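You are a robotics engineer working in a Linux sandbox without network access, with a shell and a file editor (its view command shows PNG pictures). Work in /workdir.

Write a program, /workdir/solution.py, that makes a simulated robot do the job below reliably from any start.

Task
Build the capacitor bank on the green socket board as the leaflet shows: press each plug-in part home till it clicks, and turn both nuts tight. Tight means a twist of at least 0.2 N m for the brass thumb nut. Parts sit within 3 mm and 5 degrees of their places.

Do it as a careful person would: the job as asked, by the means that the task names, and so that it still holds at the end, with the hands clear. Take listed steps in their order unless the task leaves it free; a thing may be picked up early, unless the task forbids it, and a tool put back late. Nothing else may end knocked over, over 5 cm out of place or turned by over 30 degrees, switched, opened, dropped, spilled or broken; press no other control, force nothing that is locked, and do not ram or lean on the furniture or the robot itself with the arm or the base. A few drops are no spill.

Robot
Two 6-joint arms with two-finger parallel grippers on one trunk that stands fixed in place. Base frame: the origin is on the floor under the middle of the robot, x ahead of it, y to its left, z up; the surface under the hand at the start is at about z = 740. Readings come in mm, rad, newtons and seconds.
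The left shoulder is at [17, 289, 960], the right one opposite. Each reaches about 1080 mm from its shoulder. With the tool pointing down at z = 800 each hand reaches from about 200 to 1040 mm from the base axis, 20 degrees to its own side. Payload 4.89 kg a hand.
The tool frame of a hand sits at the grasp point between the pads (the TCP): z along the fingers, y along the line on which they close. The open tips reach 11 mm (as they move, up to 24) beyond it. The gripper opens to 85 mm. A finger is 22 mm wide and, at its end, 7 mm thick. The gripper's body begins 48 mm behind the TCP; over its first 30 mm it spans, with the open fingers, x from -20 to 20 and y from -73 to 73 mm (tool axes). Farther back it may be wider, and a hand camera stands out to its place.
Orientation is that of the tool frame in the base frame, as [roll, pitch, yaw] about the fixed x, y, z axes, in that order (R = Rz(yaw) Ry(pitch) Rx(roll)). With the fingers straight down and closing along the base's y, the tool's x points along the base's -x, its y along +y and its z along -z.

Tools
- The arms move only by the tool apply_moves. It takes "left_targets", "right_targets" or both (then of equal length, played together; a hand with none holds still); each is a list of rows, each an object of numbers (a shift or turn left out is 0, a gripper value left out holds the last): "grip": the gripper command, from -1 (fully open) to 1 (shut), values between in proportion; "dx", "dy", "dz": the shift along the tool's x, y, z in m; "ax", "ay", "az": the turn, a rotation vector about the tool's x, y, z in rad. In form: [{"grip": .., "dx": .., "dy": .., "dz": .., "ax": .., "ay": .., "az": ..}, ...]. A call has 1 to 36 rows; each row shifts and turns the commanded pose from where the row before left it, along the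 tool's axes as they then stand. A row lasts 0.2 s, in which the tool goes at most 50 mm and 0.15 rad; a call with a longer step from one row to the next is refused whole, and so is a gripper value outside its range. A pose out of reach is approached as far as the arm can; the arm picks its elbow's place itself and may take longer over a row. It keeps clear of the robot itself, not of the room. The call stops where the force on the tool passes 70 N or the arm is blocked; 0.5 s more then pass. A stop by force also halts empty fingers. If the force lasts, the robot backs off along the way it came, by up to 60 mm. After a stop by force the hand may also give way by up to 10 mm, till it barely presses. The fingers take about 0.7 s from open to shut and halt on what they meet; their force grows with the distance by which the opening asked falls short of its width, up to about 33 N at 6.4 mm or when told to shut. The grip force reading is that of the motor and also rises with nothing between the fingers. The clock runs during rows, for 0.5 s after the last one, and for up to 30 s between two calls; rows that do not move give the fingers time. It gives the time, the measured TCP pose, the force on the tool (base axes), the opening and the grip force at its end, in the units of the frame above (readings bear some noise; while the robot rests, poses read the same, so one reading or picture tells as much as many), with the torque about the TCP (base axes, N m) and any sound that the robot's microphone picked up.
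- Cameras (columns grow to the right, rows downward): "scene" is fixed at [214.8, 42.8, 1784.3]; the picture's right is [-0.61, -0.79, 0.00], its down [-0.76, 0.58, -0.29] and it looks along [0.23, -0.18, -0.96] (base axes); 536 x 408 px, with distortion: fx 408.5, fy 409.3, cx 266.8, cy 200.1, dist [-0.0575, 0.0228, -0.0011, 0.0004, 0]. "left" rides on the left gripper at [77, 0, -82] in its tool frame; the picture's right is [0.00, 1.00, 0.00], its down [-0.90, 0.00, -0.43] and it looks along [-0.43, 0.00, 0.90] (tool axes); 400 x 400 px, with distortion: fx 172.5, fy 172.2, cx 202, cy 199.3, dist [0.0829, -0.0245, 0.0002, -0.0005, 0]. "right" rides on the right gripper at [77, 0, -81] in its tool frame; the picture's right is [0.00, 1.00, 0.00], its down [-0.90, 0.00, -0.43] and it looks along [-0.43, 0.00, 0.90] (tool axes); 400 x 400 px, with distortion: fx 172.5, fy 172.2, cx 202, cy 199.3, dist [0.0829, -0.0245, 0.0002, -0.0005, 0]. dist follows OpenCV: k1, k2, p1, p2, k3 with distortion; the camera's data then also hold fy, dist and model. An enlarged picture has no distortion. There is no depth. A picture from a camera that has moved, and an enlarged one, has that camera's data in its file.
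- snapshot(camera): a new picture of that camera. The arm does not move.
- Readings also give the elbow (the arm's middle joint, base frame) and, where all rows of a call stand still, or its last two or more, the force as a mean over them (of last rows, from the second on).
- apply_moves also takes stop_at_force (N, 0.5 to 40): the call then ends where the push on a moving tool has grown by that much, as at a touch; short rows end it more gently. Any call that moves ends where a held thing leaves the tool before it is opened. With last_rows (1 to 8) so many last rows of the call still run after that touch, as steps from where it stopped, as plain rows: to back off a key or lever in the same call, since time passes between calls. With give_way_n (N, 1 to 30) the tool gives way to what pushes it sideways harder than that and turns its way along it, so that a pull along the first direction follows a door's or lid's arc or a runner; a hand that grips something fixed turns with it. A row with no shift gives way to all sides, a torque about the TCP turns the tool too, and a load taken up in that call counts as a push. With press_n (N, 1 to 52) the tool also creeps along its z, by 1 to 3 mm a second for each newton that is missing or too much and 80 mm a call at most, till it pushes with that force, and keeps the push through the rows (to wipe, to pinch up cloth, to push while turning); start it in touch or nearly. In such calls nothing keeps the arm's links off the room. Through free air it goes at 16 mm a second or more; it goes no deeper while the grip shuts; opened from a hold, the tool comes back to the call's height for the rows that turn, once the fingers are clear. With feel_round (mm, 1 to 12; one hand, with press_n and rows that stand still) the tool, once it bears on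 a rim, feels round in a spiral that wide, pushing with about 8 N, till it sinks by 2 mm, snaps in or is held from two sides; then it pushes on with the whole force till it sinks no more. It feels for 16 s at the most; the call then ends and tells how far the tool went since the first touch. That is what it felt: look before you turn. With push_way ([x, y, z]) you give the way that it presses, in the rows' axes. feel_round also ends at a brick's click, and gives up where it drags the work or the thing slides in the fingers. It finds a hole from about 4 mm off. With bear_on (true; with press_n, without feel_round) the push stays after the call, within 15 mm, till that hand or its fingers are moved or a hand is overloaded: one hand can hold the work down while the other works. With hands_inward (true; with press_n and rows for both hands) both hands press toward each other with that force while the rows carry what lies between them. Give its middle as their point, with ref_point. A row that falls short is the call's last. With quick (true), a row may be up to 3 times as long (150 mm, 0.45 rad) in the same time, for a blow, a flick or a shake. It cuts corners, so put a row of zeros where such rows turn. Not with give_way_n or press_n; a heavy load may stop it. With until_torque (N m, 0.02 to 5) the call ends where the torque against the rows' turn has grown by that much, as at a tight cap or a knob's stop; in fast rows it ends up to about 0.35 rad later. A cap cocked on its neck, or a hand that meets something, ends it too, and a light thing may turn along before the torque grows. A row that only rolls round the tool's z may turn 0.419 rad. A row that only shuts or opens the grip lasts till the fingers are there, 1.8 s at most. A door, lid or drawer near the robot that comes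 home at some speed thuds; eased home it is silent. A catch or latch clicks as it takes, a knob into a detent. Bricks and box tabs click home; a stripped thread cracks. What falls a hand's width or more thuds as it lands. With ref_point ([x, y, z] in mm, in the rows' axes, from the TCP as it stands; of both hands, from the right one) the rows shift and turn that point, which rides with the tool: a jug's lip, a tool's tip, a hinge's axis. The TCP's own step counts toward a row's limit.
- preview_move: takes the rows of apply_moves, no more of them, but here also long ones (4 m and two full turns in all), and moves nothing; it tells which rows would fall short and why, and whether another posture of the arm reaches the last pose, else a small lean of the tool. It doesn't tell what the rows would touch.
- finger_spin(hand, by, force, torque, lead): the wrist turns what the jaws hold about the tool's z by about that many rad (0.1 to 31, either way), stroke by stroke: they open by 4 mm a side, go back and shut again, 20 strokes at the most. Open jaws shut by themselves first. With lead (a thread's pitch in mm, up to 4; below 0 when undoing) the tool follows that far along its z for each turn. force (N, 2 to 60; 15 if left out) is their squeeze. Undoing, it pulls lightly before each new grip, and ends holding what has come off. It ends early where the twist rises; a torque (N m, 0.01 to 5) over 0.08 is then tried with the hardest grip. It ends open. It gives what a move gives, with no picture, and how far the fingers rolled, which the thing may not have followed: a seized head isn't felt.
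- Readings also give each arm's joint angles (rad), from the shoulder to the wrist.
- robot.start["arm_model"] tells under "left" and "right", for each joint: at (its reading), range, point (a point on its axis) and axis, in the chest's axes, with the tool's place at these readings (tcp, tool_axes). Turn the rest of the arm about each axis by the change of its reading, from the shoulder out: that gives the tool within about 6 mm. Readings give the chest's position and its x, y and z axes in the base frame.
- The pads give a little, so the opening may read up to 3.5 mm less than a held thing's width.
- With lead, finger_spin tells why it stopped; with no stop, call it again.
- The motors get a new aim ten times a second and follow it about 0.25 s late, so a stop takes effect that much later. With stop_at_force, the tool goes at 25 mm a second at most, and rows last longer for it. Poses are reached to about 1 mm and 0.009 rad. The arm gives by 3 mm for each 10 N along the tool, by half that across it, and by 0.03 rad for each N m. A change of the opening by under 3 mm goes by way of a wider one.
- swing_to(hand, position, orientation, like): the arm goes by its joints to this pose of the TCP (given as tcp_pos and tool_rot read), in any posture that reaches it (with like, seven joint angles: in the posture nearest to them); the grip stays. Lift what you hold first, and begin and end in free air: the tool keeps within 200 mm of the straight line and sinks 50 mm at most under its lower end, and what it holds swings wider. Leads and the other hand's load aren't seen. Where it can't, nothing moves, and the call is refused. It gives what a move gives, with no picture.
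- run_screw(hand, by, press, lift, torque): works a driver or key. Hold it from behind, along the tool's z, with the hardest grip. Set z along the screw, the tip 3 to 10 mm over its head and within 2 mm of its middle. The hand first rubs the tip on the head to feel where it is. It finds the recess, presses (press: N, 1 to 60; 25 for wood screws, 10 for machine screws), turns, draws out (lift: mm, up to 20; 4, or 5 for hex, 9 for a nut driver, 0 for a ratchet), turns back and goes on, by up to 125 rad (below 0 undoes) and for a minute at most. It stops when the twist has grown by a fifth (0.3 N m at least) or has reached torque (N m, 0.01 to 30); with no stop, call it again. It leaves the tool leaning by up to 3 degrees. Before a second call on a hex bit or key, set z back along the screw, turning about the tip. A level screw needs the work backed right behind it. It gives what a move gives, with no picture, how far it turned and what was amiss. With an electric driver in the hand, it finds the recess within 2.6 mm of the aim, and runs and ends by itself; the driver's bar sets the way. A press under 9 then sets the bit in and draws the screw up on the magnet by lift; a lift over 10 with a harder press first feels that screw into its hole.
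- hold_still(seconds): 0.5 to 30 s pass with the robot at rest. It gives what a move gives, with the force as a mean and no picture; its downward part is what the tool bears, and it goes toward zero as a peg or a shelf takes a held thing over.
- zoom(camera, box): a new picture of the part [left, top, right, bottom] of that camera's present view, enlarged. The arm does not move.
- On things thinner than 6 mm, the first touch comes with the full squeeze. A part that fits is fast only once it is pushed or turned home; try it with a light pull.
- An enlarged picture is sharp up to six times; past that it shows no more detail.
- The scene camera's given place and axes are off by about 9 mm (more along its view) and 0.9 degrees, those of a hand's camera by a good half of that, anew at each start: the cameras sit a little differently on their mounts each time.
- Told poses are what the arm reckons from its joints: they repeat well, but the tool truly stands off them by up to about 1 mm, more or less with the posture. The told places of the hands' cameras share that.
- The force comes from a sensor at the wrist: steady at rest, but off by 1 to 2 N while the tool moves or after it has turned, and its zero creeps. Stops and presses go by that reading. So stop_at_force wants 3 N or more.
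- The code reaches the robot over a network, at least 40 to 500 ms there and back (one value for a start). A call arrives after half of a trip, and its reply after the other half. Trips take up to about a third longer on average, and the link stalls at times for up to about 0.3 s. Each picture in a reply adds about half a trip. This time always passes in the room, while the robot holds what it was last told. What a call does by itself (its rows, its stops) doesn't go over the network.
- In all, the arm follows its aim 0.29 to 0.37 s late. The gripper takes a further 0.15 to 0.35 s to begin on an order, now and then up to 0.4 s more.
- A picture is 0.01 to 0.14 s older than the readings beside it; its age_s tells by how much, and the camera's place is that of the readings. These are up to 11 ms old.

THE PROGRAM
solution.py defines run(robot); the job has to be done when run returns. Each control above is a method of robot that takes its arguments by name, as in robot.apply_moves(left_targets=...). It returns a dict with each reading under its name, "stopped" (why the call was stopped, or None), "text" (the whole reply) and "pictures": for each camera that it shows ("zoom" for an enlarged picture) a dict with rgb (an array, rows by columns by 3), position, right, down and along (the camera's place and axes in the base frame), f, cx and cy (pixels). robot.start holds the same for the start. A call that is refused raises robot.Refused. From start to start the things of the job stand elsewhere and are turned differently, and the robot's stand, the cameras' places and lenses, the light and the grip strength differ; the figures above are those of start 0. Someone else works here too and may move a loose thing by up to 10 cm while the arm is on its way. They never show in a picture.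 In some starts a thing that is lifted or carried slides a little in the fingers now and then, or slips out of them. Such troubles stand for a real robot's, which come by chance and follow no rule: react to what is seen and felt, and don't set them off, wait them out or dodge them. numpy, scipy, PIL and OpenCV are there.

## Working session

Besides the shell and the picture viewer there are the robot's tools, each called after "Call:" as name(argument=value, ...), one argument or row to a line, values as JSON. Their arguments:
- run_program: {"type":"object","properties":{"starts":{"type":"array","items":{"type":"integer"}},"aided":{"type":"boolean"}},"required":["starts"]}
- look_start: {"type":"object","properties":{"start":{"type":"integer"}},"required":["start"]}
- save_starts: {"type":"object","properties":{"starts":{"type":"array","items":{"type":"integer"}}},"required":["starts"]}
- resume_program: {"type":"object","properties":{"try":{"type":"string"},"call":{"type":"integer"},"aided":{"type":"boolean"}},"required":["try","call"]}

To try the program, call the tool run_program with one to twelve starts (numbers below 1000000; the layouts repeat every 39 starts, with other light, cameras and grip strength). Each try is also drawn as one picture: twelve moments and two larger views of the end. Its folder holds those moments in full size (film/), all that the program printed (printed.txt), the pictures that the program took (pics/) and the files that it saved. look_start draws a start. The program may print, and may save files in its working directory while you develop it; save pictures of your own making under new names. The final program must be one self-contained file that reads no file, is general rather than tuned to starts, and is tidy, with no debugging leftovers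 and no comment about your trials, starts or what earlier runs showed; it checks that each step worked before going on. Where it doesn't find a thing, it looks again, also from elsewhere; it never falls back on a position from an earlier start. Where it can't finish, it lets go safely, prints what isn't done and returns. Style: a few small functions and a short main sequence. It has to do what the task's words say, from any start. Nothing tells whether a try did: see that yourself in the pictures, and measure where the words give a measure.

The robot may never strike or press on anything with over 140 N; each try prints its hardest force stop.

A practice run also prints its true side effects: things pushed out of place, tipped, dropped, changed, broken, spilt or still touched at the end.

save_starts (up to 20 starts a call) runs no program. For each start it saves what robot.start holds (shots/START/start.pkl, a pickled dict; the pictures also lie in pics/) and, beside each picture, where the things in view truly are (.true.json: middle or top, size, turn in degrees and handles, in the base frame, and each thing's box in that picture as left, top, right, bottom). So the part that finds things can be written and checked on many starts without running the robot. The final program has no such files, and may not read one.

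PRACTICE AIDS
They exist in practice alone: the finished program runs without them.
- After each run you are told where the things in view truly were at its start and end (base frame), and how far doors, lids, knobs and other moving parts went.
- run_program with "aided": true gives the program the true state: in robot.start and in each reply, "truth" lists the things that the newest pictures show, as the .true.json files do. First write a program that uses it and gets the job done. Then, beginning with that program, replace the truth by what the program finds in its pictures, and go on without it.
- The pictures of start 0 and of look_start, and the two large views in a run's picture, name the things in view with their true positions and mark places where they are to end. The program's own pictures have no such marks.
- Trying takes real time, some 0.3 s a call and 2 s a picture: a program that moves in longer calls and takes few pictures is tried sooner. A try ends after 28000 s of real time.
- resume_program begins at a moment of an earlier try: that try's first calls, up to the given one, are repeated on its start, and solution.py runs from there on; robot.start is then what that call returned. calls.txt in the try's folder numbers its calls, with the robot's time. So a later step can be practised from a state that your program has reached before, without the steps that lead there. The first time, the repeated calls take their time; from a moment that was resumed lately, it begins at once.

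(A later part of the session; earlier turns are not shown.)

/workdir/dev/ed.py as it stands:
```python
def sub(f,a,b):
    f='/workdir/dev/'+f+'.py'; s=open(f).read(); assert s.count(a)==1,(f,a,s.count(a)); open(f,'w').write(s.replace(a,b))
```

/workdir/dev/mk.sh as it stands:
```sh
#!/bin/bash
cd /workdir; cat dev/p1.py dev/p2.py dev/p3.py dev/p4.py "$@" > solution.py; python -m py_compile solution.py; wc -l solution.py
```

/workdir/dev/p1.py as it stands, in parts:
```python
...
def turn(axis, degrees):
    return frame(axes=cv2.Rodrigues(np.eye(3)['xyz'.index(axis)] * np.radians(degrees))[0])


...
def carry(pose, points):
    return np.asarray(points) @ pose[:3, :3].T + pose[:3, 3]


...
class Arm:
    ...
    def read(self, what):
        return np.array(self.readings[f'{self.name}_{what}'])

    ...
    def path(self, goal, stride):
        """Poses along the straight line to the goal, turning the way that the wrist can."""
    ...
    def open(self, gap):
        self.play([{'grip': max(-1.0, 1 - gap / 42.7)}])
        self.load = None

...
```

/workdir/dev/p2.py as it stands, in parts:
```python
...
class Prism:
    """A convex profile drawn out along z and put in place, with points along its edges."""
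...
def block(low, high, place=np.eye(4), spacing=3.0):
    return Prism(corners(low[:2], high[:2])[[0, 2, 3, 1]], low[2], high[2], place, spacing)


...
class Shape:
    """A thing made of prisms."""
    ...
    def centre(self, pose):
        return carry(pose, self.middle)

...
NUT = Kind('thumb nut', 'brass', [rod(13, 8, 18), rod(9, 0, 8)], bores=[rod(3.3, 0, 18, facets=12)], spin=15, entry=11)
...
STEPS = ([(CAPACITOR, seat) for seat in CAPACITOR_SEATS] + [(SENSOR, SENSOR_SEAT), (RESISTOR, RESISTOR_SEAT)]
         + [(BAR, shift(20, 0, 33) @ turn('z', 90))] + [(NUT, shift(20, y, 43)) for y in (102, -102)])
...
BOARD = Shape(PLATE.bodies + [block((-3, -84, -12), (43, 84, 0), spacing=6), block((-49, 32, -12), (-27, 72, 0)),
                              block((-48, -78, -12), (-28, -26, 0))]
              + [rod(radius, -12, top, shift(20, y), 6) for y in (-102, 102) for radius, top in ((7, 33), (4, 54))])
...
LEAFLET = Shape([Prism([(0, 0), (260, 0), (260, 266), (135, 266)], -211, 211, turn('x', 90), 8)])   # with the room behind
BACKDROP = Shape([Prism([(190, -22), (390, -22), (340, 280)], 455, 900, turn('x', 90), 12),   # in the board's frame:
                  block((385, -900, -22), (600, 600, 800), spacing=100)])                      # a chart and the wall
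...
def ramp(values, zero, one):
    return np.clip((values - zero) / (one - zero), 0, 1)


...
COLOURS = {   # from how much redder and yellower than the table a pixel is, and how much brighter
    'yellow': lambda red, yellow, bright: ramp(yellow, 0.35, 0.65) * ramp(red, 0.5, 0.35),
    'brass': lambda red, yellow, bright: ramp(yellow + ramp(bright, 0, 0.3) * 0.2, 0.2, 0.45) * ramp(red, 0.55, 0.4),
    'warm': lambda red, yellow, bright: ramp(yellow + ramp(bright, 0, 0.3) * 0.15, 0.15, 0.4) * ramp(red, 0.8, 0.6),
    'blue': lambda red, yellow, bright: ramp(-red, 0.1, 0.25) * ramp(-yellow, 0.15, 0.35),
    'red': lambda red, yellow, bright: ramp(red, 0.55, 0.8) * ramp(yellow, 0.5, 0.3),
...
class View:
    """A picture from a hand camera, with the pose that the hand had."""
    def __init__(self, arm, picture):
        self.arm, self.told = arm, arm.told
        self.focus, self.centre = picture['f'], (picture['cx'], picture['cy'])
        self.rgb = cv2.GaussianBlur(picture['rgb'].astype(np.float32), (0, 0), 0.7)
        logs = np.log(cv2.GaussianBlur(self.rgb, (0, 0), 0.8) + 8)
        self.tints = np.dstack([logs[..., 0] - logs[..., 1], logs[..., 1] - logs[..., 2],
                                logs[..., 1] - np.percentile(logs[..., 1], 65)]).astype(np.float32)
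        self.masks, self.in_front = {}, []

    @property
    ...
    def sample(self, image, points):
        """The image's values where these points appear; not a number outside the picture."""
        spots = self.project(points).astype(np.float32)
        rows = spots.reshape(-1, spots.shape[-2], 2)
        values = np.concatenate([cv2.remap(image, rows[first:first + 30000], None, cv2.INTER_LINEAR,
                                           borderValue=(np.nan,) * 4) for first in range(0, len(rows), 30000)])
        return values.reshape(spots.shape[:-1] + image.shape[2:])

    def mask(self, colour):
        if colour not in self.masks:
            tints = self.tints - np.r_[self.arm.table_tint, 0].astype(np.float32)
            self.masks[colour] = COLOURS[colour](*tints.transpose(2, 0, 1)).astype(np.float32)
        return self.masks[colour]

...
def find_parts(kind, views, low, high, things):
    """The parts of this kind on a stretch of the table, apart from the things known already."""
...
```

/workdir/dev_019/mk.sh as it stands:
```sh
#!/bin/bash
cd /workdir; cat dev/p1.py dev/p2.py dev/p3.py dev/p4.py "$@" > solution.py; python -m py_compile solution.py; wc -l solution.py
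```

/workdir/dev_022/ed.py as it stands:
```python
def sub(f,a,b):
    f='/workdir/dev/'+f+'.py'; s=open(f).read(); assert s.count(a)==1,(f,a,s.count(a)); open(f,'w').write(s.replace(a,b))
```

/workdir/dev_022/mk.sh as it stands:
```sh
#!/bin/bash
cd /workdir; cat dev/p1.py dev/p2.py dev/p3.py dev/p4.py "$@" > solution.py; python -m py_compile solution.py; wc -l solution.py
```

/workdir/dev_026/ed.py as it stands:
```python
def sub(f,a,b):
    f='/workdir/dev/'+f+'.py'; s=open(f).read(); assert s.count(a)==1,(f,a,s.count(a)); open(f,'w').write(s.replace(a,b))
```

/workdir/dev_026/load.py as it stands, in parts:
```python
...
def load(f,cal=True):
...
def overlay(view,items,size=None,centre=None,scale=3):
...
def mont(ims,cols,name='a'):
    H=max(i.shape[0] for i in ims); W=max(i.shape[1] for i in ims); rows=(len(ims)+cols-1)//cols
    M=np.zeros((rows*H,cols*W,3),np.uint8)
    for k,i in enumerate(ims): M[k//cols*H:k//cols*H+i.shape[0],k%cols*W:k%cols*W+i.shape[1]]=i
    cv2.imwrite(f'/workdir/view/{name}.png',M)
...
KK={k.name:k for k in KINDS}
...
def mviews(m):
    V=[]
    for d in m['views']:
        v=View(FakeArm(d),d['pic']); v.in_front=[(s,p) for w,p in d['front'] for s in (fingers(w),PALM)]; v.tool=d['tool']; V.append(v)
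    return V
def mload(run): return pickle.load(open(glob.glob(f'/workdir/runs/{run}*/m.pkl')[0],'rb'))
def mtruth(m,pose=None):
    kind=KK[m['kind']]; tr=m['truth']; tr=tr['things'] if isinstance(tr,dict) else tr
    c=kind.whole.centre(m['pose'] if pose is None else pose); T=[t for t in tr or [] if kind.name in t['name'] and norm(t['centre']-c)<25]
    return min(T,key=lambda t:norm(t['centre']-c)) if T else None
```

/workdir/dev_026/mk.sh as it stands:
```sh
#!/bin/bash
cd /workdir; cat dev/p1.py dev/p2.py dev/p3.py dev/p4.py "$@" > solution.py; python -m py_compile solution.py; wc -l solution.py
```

View /workdir/view/a.png

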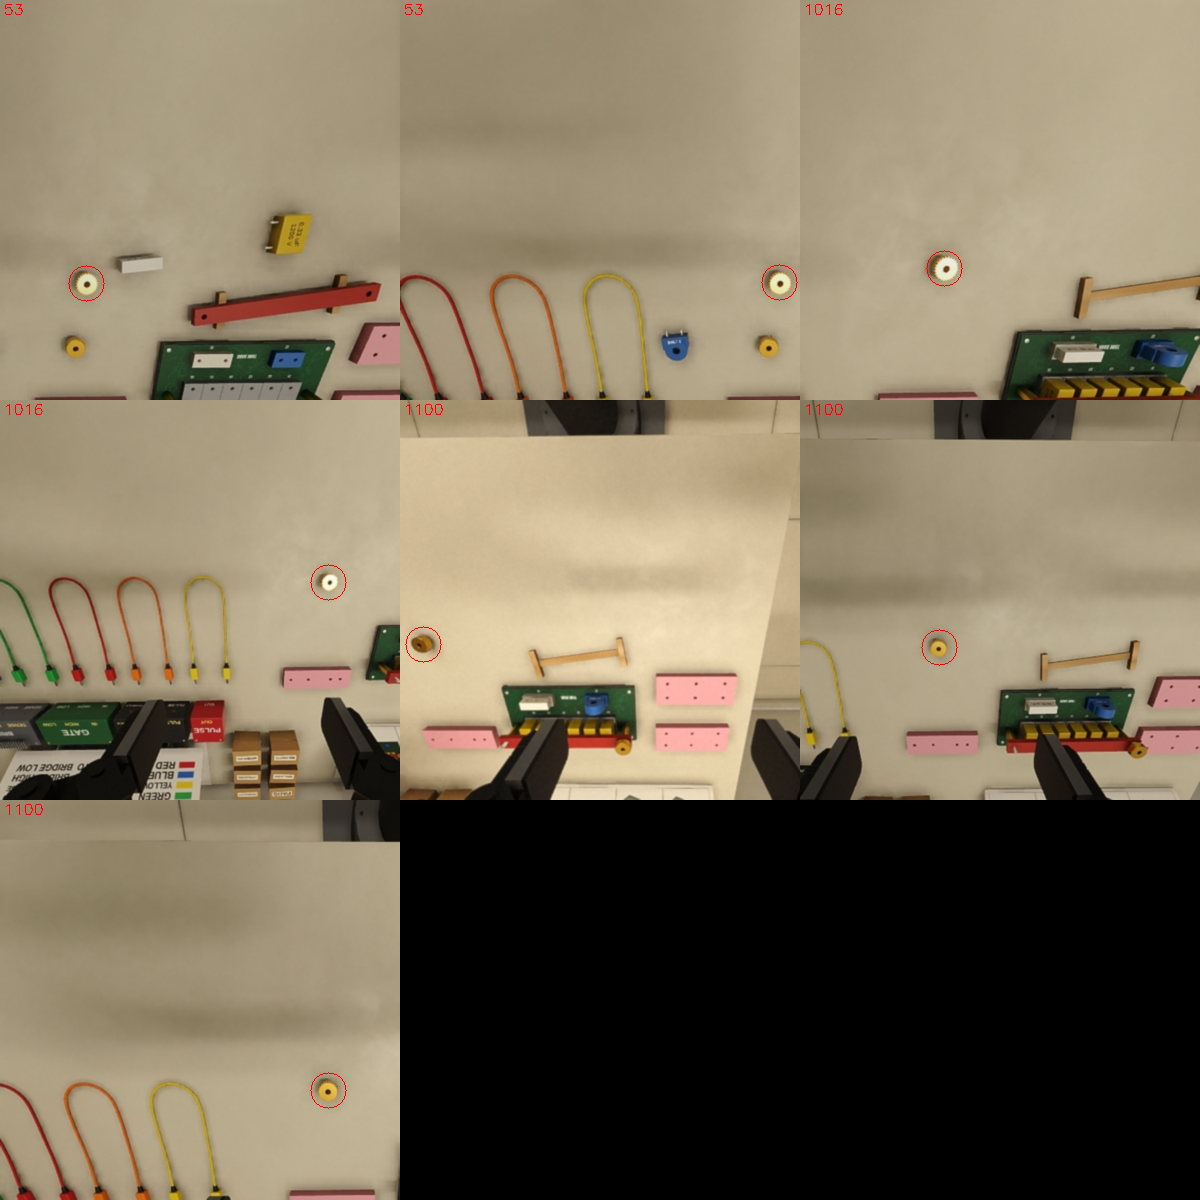

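```bash
cd /workdir; python - <<'E'
exec(open('/workdir/dev/load.py').read())
M=mload('028_start38'); ims=[]
for t in (961,1128):
    m=min([m for m in M if m['tag']=='inspect'],key=lambda m:abs(m['t']-t)); V=mviews(m)
    P=find_parts(NUT,V,np.array([470,-240]),np.array([550,-160]),[])
    print([(p.centre,p.score) for p in P])
    for v in V:
        c=np.array([508,-198,749.])
        ims.append(overlay(v,[],80,c)); 
        print(v.sample(v.rgb,np.array([[515,-198,758.],[540,-198,740]])),v.sample(v.tints,np.array([[515,-198,758.],[540,-198,740]]))-np.r_[v.arm.table_tint,0])
        v.rgb=np.dstack([v.mask('brass'),v.mask('warm'),v.mask('white')])*255; ims.append(overlay(v,[],80,c))
mont(ims,4)
E
```

```text
[(array([ 508.3 , -198.53,  748.22]), np.float64(0.7496838228912063))]
[[231.51 204.46 118.22]
 [166.55 153.17 126.69]] [[ 0.05  0.34  0.23]
 [ 0.01  0.   -0.05]]
[[241.36 215.5  128.87]
 [185.09 171.76 142.71]] [[ 0.04  0.31  0.19]
 [-0.   -0.   -0.02]]
[(array([ 508.34, -198.5 ,  748.94]), np.float64(0.98707536979482))]
[[232.74 202.66 112.95]
 [167.47 153.25 126.58]] [[ 0.06  0.38  0.22]
 [ 0.01  0.   -0.05]]
[[192.06 145.63  38.25]
 [183.53 169.84 140.58]] [[ 0.19  1.02 -0.17]
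 [ 0.    0.   -0.03]]
```

View /workdir/view/a.png

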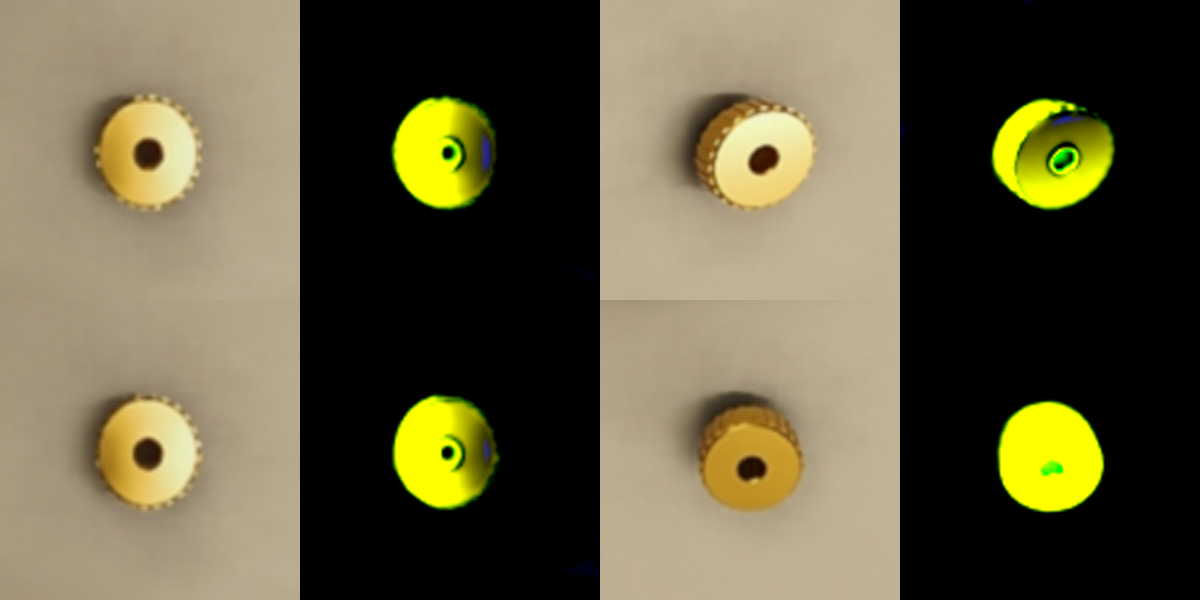

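```bash
cd /workdir; cat > dev/t37.py <<'E'
exec(open('/workdir/dev/load.py').read())
import os
rows=[];res=[]
for d in sorted(glob.glob('/workdir/runs/02[268]_*')):
    if not os.path.exists(d+'/m.pkl'): continue
    M=pickle.load(open(d+'/m.pkl','rb'))
    for m in M:
        if m['tag'] not in('inspect','survey') or m['truth'] is None: continue
        if m['tag']=='inspect' and m['kind'] not in('thumb nut','resistor'): continue
        if m['tag']=='survey':
            items=[(k,p) for k,p,s in m['loose'] if s>.85 and k in('thumb nut','resistor') and p[1,3]-m['pose'][1,3]>-380]
        else: items=[(m['kind'],m['pose'])] if mtruth(m) else []
        if not items: continue
        V=mviews(m)
        for k,p in items:
            c=KK[k].centre(p); top=carry(p,KK[k].vertices)[:,2].max()
            pts=np.array([(c[0]+7*np.cos(a),c[1]+7*np.sin(a),top) for a in np.arange(8)*np.pi/4]) if k=='thumb nut' else np.array([(c[0]+3*np.cos(a),c[1]+3*np.sin(a),top) for a in np.arange(8)*np.pi/4])
            for v in V:
                t=v.sample(v.tints,pts)-np.r_[v.arm.table_tint,0]; b=v.sample(v.mask('brass'),pts); rgb=v.sample(v.rgb,pts)
                if np.isfinite(t).all():
                    if k=='thumb nut': rows+=[np.r_[x,y,m['tag']=='survey'] for x,y,z in zip(t,rgb,b) if z<.5 and x[2]>0.05]
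                    else: res+=[np.r_[x,y,m['tag']=='survey'] for x,y in zip(t,rgb)]
for n,r in (('glare',rows),('res',res)):
    r=np.array(r); print(n,len(r)); print(np.percentile(r,[2,10,25,50,75,90,98],axis=0))
E
python dev/t37.py
```

```text
glare 13
[[ -0.12   0.08   0.11 233.52 234.05 169.92   0.  ]
 [ -0.11   0.1    0.13 234.38 234.53 170.67   0.  ]
 [ -0.07   0.12   0.16 241.33 239.36 176.48   0.  ]
 [ -0.06   0.13   0.27 252.38 247.54 180.11   0.  ]
 [ -0.01   0.15   0.3  254.24 254.38 185.46   1.  ]
 [ -0.01   0.18   0.36 254.94 254.63 194.83   1.  ]
 [ -0.     0.2    0.36 254.96 254.8  197.59   1.  ]]
res 1872
[[ -0.03  -0.09  -0.11 138.98 129.29 106.31   0.  ]
 [ -0.03  -0.08   0.09 165.35 161.3  144.67   0.  ]
 [ -0.03  -0.07   0.13 176.56 173.1  159.63   0.  ]
 [ -0.02  -0.06   0.16 191.84 187.7  173.41   1.  ]
 [ -0.02  -0.06   0.19 208.31 203.02 190.39   1.  ]
 [ -0.02  -0.05   0.2  218.19 213.43 197.55   1.  ]
 [  0.    -0.02   0.24 236.19 226.47 210.43   1.  ]]
```

```bash
cd /workdir; cat > dev/t38.py <<'E'
exec(open('/workdir/dev/load.py').read())
import os
old=View.mask
def new(s,c):
    if c in('brass','warm') and c not in s.masks:
        s.masks[c]=np.maximum(old(s,c),ramp(s.rgb[...,:2].min(2),220,238)).astype(np.float32)
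    return old(s,c)
def go(m,low,high,things):
    out=[]
    for f in (old,new):
        View.mask=f; V=mviews(m)
        for v in V: v.in_front=things[:1]
        out.append([(*p.centre[:2].round().astype(int).tolist(),round(float(p.score),2)) for p in find_parts(NUT,V,low,high,things) if p.score>.68])
    return out
for d in sorted(glob.glob('/workdir/runs/028_*'))[::-1][:int(sys.argv[1])]:
    M=pickle.load(open(d+'/m.pkl','rb')); print(d[-11:])
    for m in M:
        if m['tag']=='survey':
            b=m['pose']; things=[(LEAFLET,m['leaflet']),(BACKDROP,b),(BOARD,b)]+[(KK[k].whole,p) for k,p,s in m['loose'] if k not in('thumb nut','resistor') and s>.72]+[(k,b@p) for k,p in STEPS[:m['built']]]
            a,c=go(m,b[:2,3]+(-390,-480),b[:2,3]+(330,420),things); print(' S',int(m['t']),a,'\n   ->',c,flush=True)
        elif m['tag']=='inspect' and m['kind']=='thumb nut':
            c=NUT.centre(m['pose'])[:2]; a,c=go(m,c-50,c+50,things)
            if a!=c: print(' I',int(m['t']),a,'->',c,flush=True)
E
timeout 560 python dev/t38.py 7
```

```text
028_start38
 S 52 [(595, -208, 1.0), (688, -381, 0.81), (858, -237, 0.74), (869, -374, 0.71), (687, -448, 0.7)] 
   -> [(595, -208, 1.0), (688, -381, 0.81), (858, -237, 0.74), (869, -374, 0.71), (687, -448, 0.7)]
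 I 724 [(594, -209, 0.97)] -> [(594, -209, 0.98)]
 I 960 [(508, -199, 0.75)] -> [(508, -199, 0.91)]
 S 1016 [(686, -384, 0.94), (686, -449, 0.91)] 
   -> [(686, -384, 0.94), (686, -449, 0.91), (509, -198, 0.81)]
 S 1100 [(509, -199, 1.0), (687, -445, 0.78)] 
   -> [(509, -199, 1.0), (687, -445, 0.78)]
028_start37
 S 54 [(757, -351, 1.0), (861, -426, 0.75), (904, -431, 0.75), (445, -145, 0.7), (469, -149, 0.7), (686, -544, 0.69), (687, -481, 0.69)] 
   -> [(757, -351, 1.0), (445, -237, 0.99), (861, -426, 0.75), (904, -431, 0.75), (445, -145, 0.7), (469, -149, 0.7), (686, -544, 0.69), (687, -481, 0.69)]
 I 981 [(444, -237, 0.89)] -> [(444, -237, 0.97)]
028_start34
 S 54 [(491, -280, 1.0), (575, -138, 0.98), (636, -383, 0.8), (636, -449, 0.74)] 
   -> [(491, -280, 1.0), (575, -138, 0.98), (636, -383, 0.8), (636, -449, 0.74)]
028_start33
 S 53 [(564, -222, 1.0), (576, -126, 1.0), (736, -399, 0.7), (734, -329, 0.7)] 
   -> [(564, -222, 1.0), (576, -126, 1.0), (736, -399, 0.7), (734, -329, 0.7)]
 S 188 [(564, -221, 1.0), (576, -126, 1.0), (736, -396, 0.93), (738, -332, 0.82)] 
   -> [(564, -221, 1.0), (576, -126, 1.0), (736, -396, 0.93), (738, -332, 0.82)]
 S 622 [(562, -222, 1.0), (575, -126, 1.0), (736, -336, 0.78)] 
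   -> [(562, -222, 1.0), (575, -126, 1.0), (736, -336, 0.78)]
028_start32
 S 53 [(823, -285, 1.0), (481, -6, 0.99), (737, -394, 0.87), (736, -329, 0.78)] 
   -> [(823, -285, 1.0), (481, -6, 0.99), (737, -394, 0.87), (736, -329, 0.78)]
 S 345 [(480, -6, 0.99), (824, -284, 0.98), (736, -396, 0.94), (736, -330, 0.83)] 
   -> [(480, -6, 0.99), (824, -284, 0.98), (736, -396, 0.94), (736, -330, 0.83)]
028_start31
 S 51 [(486, -299, 1.0), (421, -75, 1.0), (635, -499, 0.79), (636, -435, 0.71)] 
   -> [(486, -299, 1.0), (421, -75, 1.0), (635, -499, 0.79), (636, -435, 0.71)]
028_start29
 S 54 [(340, -110, 1.0), (367, -44, 0.99), (635, -433, 0.76), (634, -497, 0.74)] 
   -> [(340, -110, 1.0), (367, -44, 0.99), (635, -433, 0.76), (634, -497, 0.74)]
```

```bash
cd /workdir; python - <<'E'
exec(open('/workdir/dev/ed.py').read())
sub('p2',"""        self.masks, self.in_front = {}, []
""","""        self.glare = ramp(self.rgb[..., :2].min(2), 220, 238) * ramp(self.tints[..., 2], 0.05, 0.15)
        self.masks, self.in_front = {}, []
""")
sub('p2',"""            self.masks[colour] = COLOURS[colour](*tints.transpose(2, 0, 1)).astype(np.float32)
""","""            shining = self.glare * (colour in ('brass', 'warm'))   # metal may mirror a lamp
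            self.masks[colour] = np.maximum(COLOURS[colour](*tints.transpose(2, 0, 1)), shining).astype(np.float32)
""")
E
cat > dev/t39.py <<'E'
exec(open('/workdir/dev/load.py').read())
import os
T=[];F=[]
for d in sorted(glob.glob('/workdir/runs/02[268]_*'))[::-1]:
    if not os.path.exists(d+'/m.pkl'): continue
    M=pickle.load(open(d+'/m.pkl','rb'))
    for m in M:
        if m['tag']=='survey': things=[(LEAFLET,m['leaflet']),(BACKDROP,m['pose']),(BOARD,m['pose'])]
        elif m['tag']=='inspect' and m['kind']=='thumb nut':
            c=NUT.centre(m['pose'])[:2]; V=mviews(m)
            for p in find_parts(NUT,V,c-55,c+55,things):
                (T if mtruth(m,p.pose) else F).append((round(float(p.score),2),d[14:],int(m['t']),*p.centre.round().astype(int).tolist()))
print(len(T),sorted(T)[:6]); print(len(F),sorted(F)[::-1][:8])
E
timeout 570 python dev/t39.py
```

```text
74 [(0.91, '028_start38', 960, 508, -199, 748), (0.96, '026_start55', 948, 378, -278, 749), (0.97, '022_start16', 723, 378, -279, 749), (0.97, '026_start10', 1123, 385, -148, 748), (0.97, '026_start35', 954, 545, -189, 748), (0.97, '028_start37', 981, 444, -237, 749)]
15 [(0.66, '028_start38', 1050, 687, -445, 752), (0.66, '028_start38', 1045, 687, -379, 751), (0.65, '026_start7', 841, 737, -331, 753), (0.65, '026_start25', 1141, 637, -434, 753), (0.65, '022_start53', 936, 687, -484, 752), (0.65, '022_start2', 1005, 637, -449, 752), (0.63, '022_start53', 940, 686, -550, 753), (0.59, '028_start38', 990, 688, -449, 754)]
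```

```bash
cd /workdir; dev/mk.sh; awk 'length>120{print FILENAME":"FNR": "length}' dev/p?.py; python - <<'E'
import ast,collections,re
src=open('/workdir/solution.py').read(); t=ast.parse(src)
words=collections.Counter(re.findall(r'[A-Za-z_]\w*',src))
for n in ast.walk(t):
    names=[]
    if isinstance(n,(ast.FunctionDef,ast.ClassDef)): names=[n.name]
    elif isinstance(n,ast.Name) and isinstance(n.ctx,ast.Store): names=[n.id]
    elif isinstance(n,ast.Attribute) and isinstance(n.ctx,ast.Store): names=[n.attr]
    elif isinstance(n,ast.alias): names=[n.asname or n.name]
    for x in names:
        if words[x]<2: print('unused',x,n.lineno)
for f in ast.walk(t):
    if isinstance(f,ast.FunctionDef):
        st={n.id for n in ast.walk(f) if isinstance(n,ast.Name) and isinstance(n.ctx,ast.Store)}|{a.arg for a in f.args.args}
        ld={n.id for n in ast.walk(f) if isinstance(n,ast.Name) and isinstance(n.ctx,ast.Load)}
        if st-ld-{'_','self'}: print(f.name,st-ld)
print(sorted(((f.end_lineno-f.lineno+1,f.name) for f in ast.walk(t) if isinstance(f,ast.FunctionDef)),reverse=True)[:14])
E
grep -n "#" solution.py | grep -v "# -----" | cut -c1-150
```

```text
1482 solution.py
dev/p2.py:150: 122
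[(31, 'find_parts'), (28, 'pick_up'), (27, 'find_leaflet'), (26, 'refine'), (24, 'set_in'), (24, 'pick'), (24, 'hand_over'), (24, 'calibrate'), (22, 'visible_edges'), (21, 'pin_evidence'), (19, 'match_holes'), (19, 'fit_in_fingers'), (18, 'lay_aside'), (17, 'solve')]
269:        self.edges = np.array(rows) @ place[:3, :3].T   # point, direction and the two faces' normals
382:# The board's frame sits in its middle at the height of the sockets' tops, y along the capacitors' row.
396:LEAFLET = Shape([Prism([(0, 0), (260, 0), (260, 266), (135, 266)], -211, 211, turn('x', 90), 8)])   # with the room behind
397:BACKDROP = Shape([Prism([(190, -22), (390, -22), (340, 280)], 455, 900, turn('x', 90), 12),   # in the board's frame:
398:                  block((385, -900, -22), (600, 600, 800), spacing=100)])                      # a chart and the wall
437:COLOURS = {   # from how much redder and yellower than the table a pixel is, and how much brighter
484:            shining = self.glare * (colour in ('brass', 'warm'))   # metal may mirror a lamp
577:    weights = weights * (weights.sum() / 3 + 5) / (np.bincount(groups, weights)[groups] + 5)   # short edges count too
662:    upright = pose[2, 2] * (-0.04 if kind is NUT else 0.02)   # a nut on its head passes for an upright one
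968:                             key=lambda grip: grip.cost)   # a nut is turned over by way of a grip on its faces
1389:        for torque in [0.3] * 4 + [0.25] * 3 + [0.22] * 6:   # weak fingers slip before the higher twists
```

```bash
cd /workdir; python - <<'E'
exec(open('/workdir/dev/ed.py').read())
sub('p2',"""LEAFLET = Shape([Prism([(0, 0), (260, 0), (260, 266), (135, 266)], -211, 211, turn('x', 90), 8)])   # with the room behind
BACKDROP = Shape([Prism([(190, -22), (390, -22), (340, 280)], 455, 900, turn('x', 90), 12),   # in the board's frame:
                  block((385, -900, -22), (600, 600, 800), spacing=100)])                      # a chart and the wall
""","""
# Room that the hands keep out of: the leaflet with what is behind it, and (in the board's frame) chart and wall.
LEAFLET = Shape([Prism([(0, 0), (260, 0), (260, 266), (135, 266)], -211, 211, turn('x', 90), 8)])
BACKDROP = Shape([Prism([(190, -22), (390, -22), (340, 280)], 455, 900, turn('x', 90), 12),
                  block((385, -900, -22), (600, 600, 800), spacing=100)])
""")
E
dev/mk.sh dev/dbg.py; cp -r dev dev_029
```

```text
1572 solution.py
```

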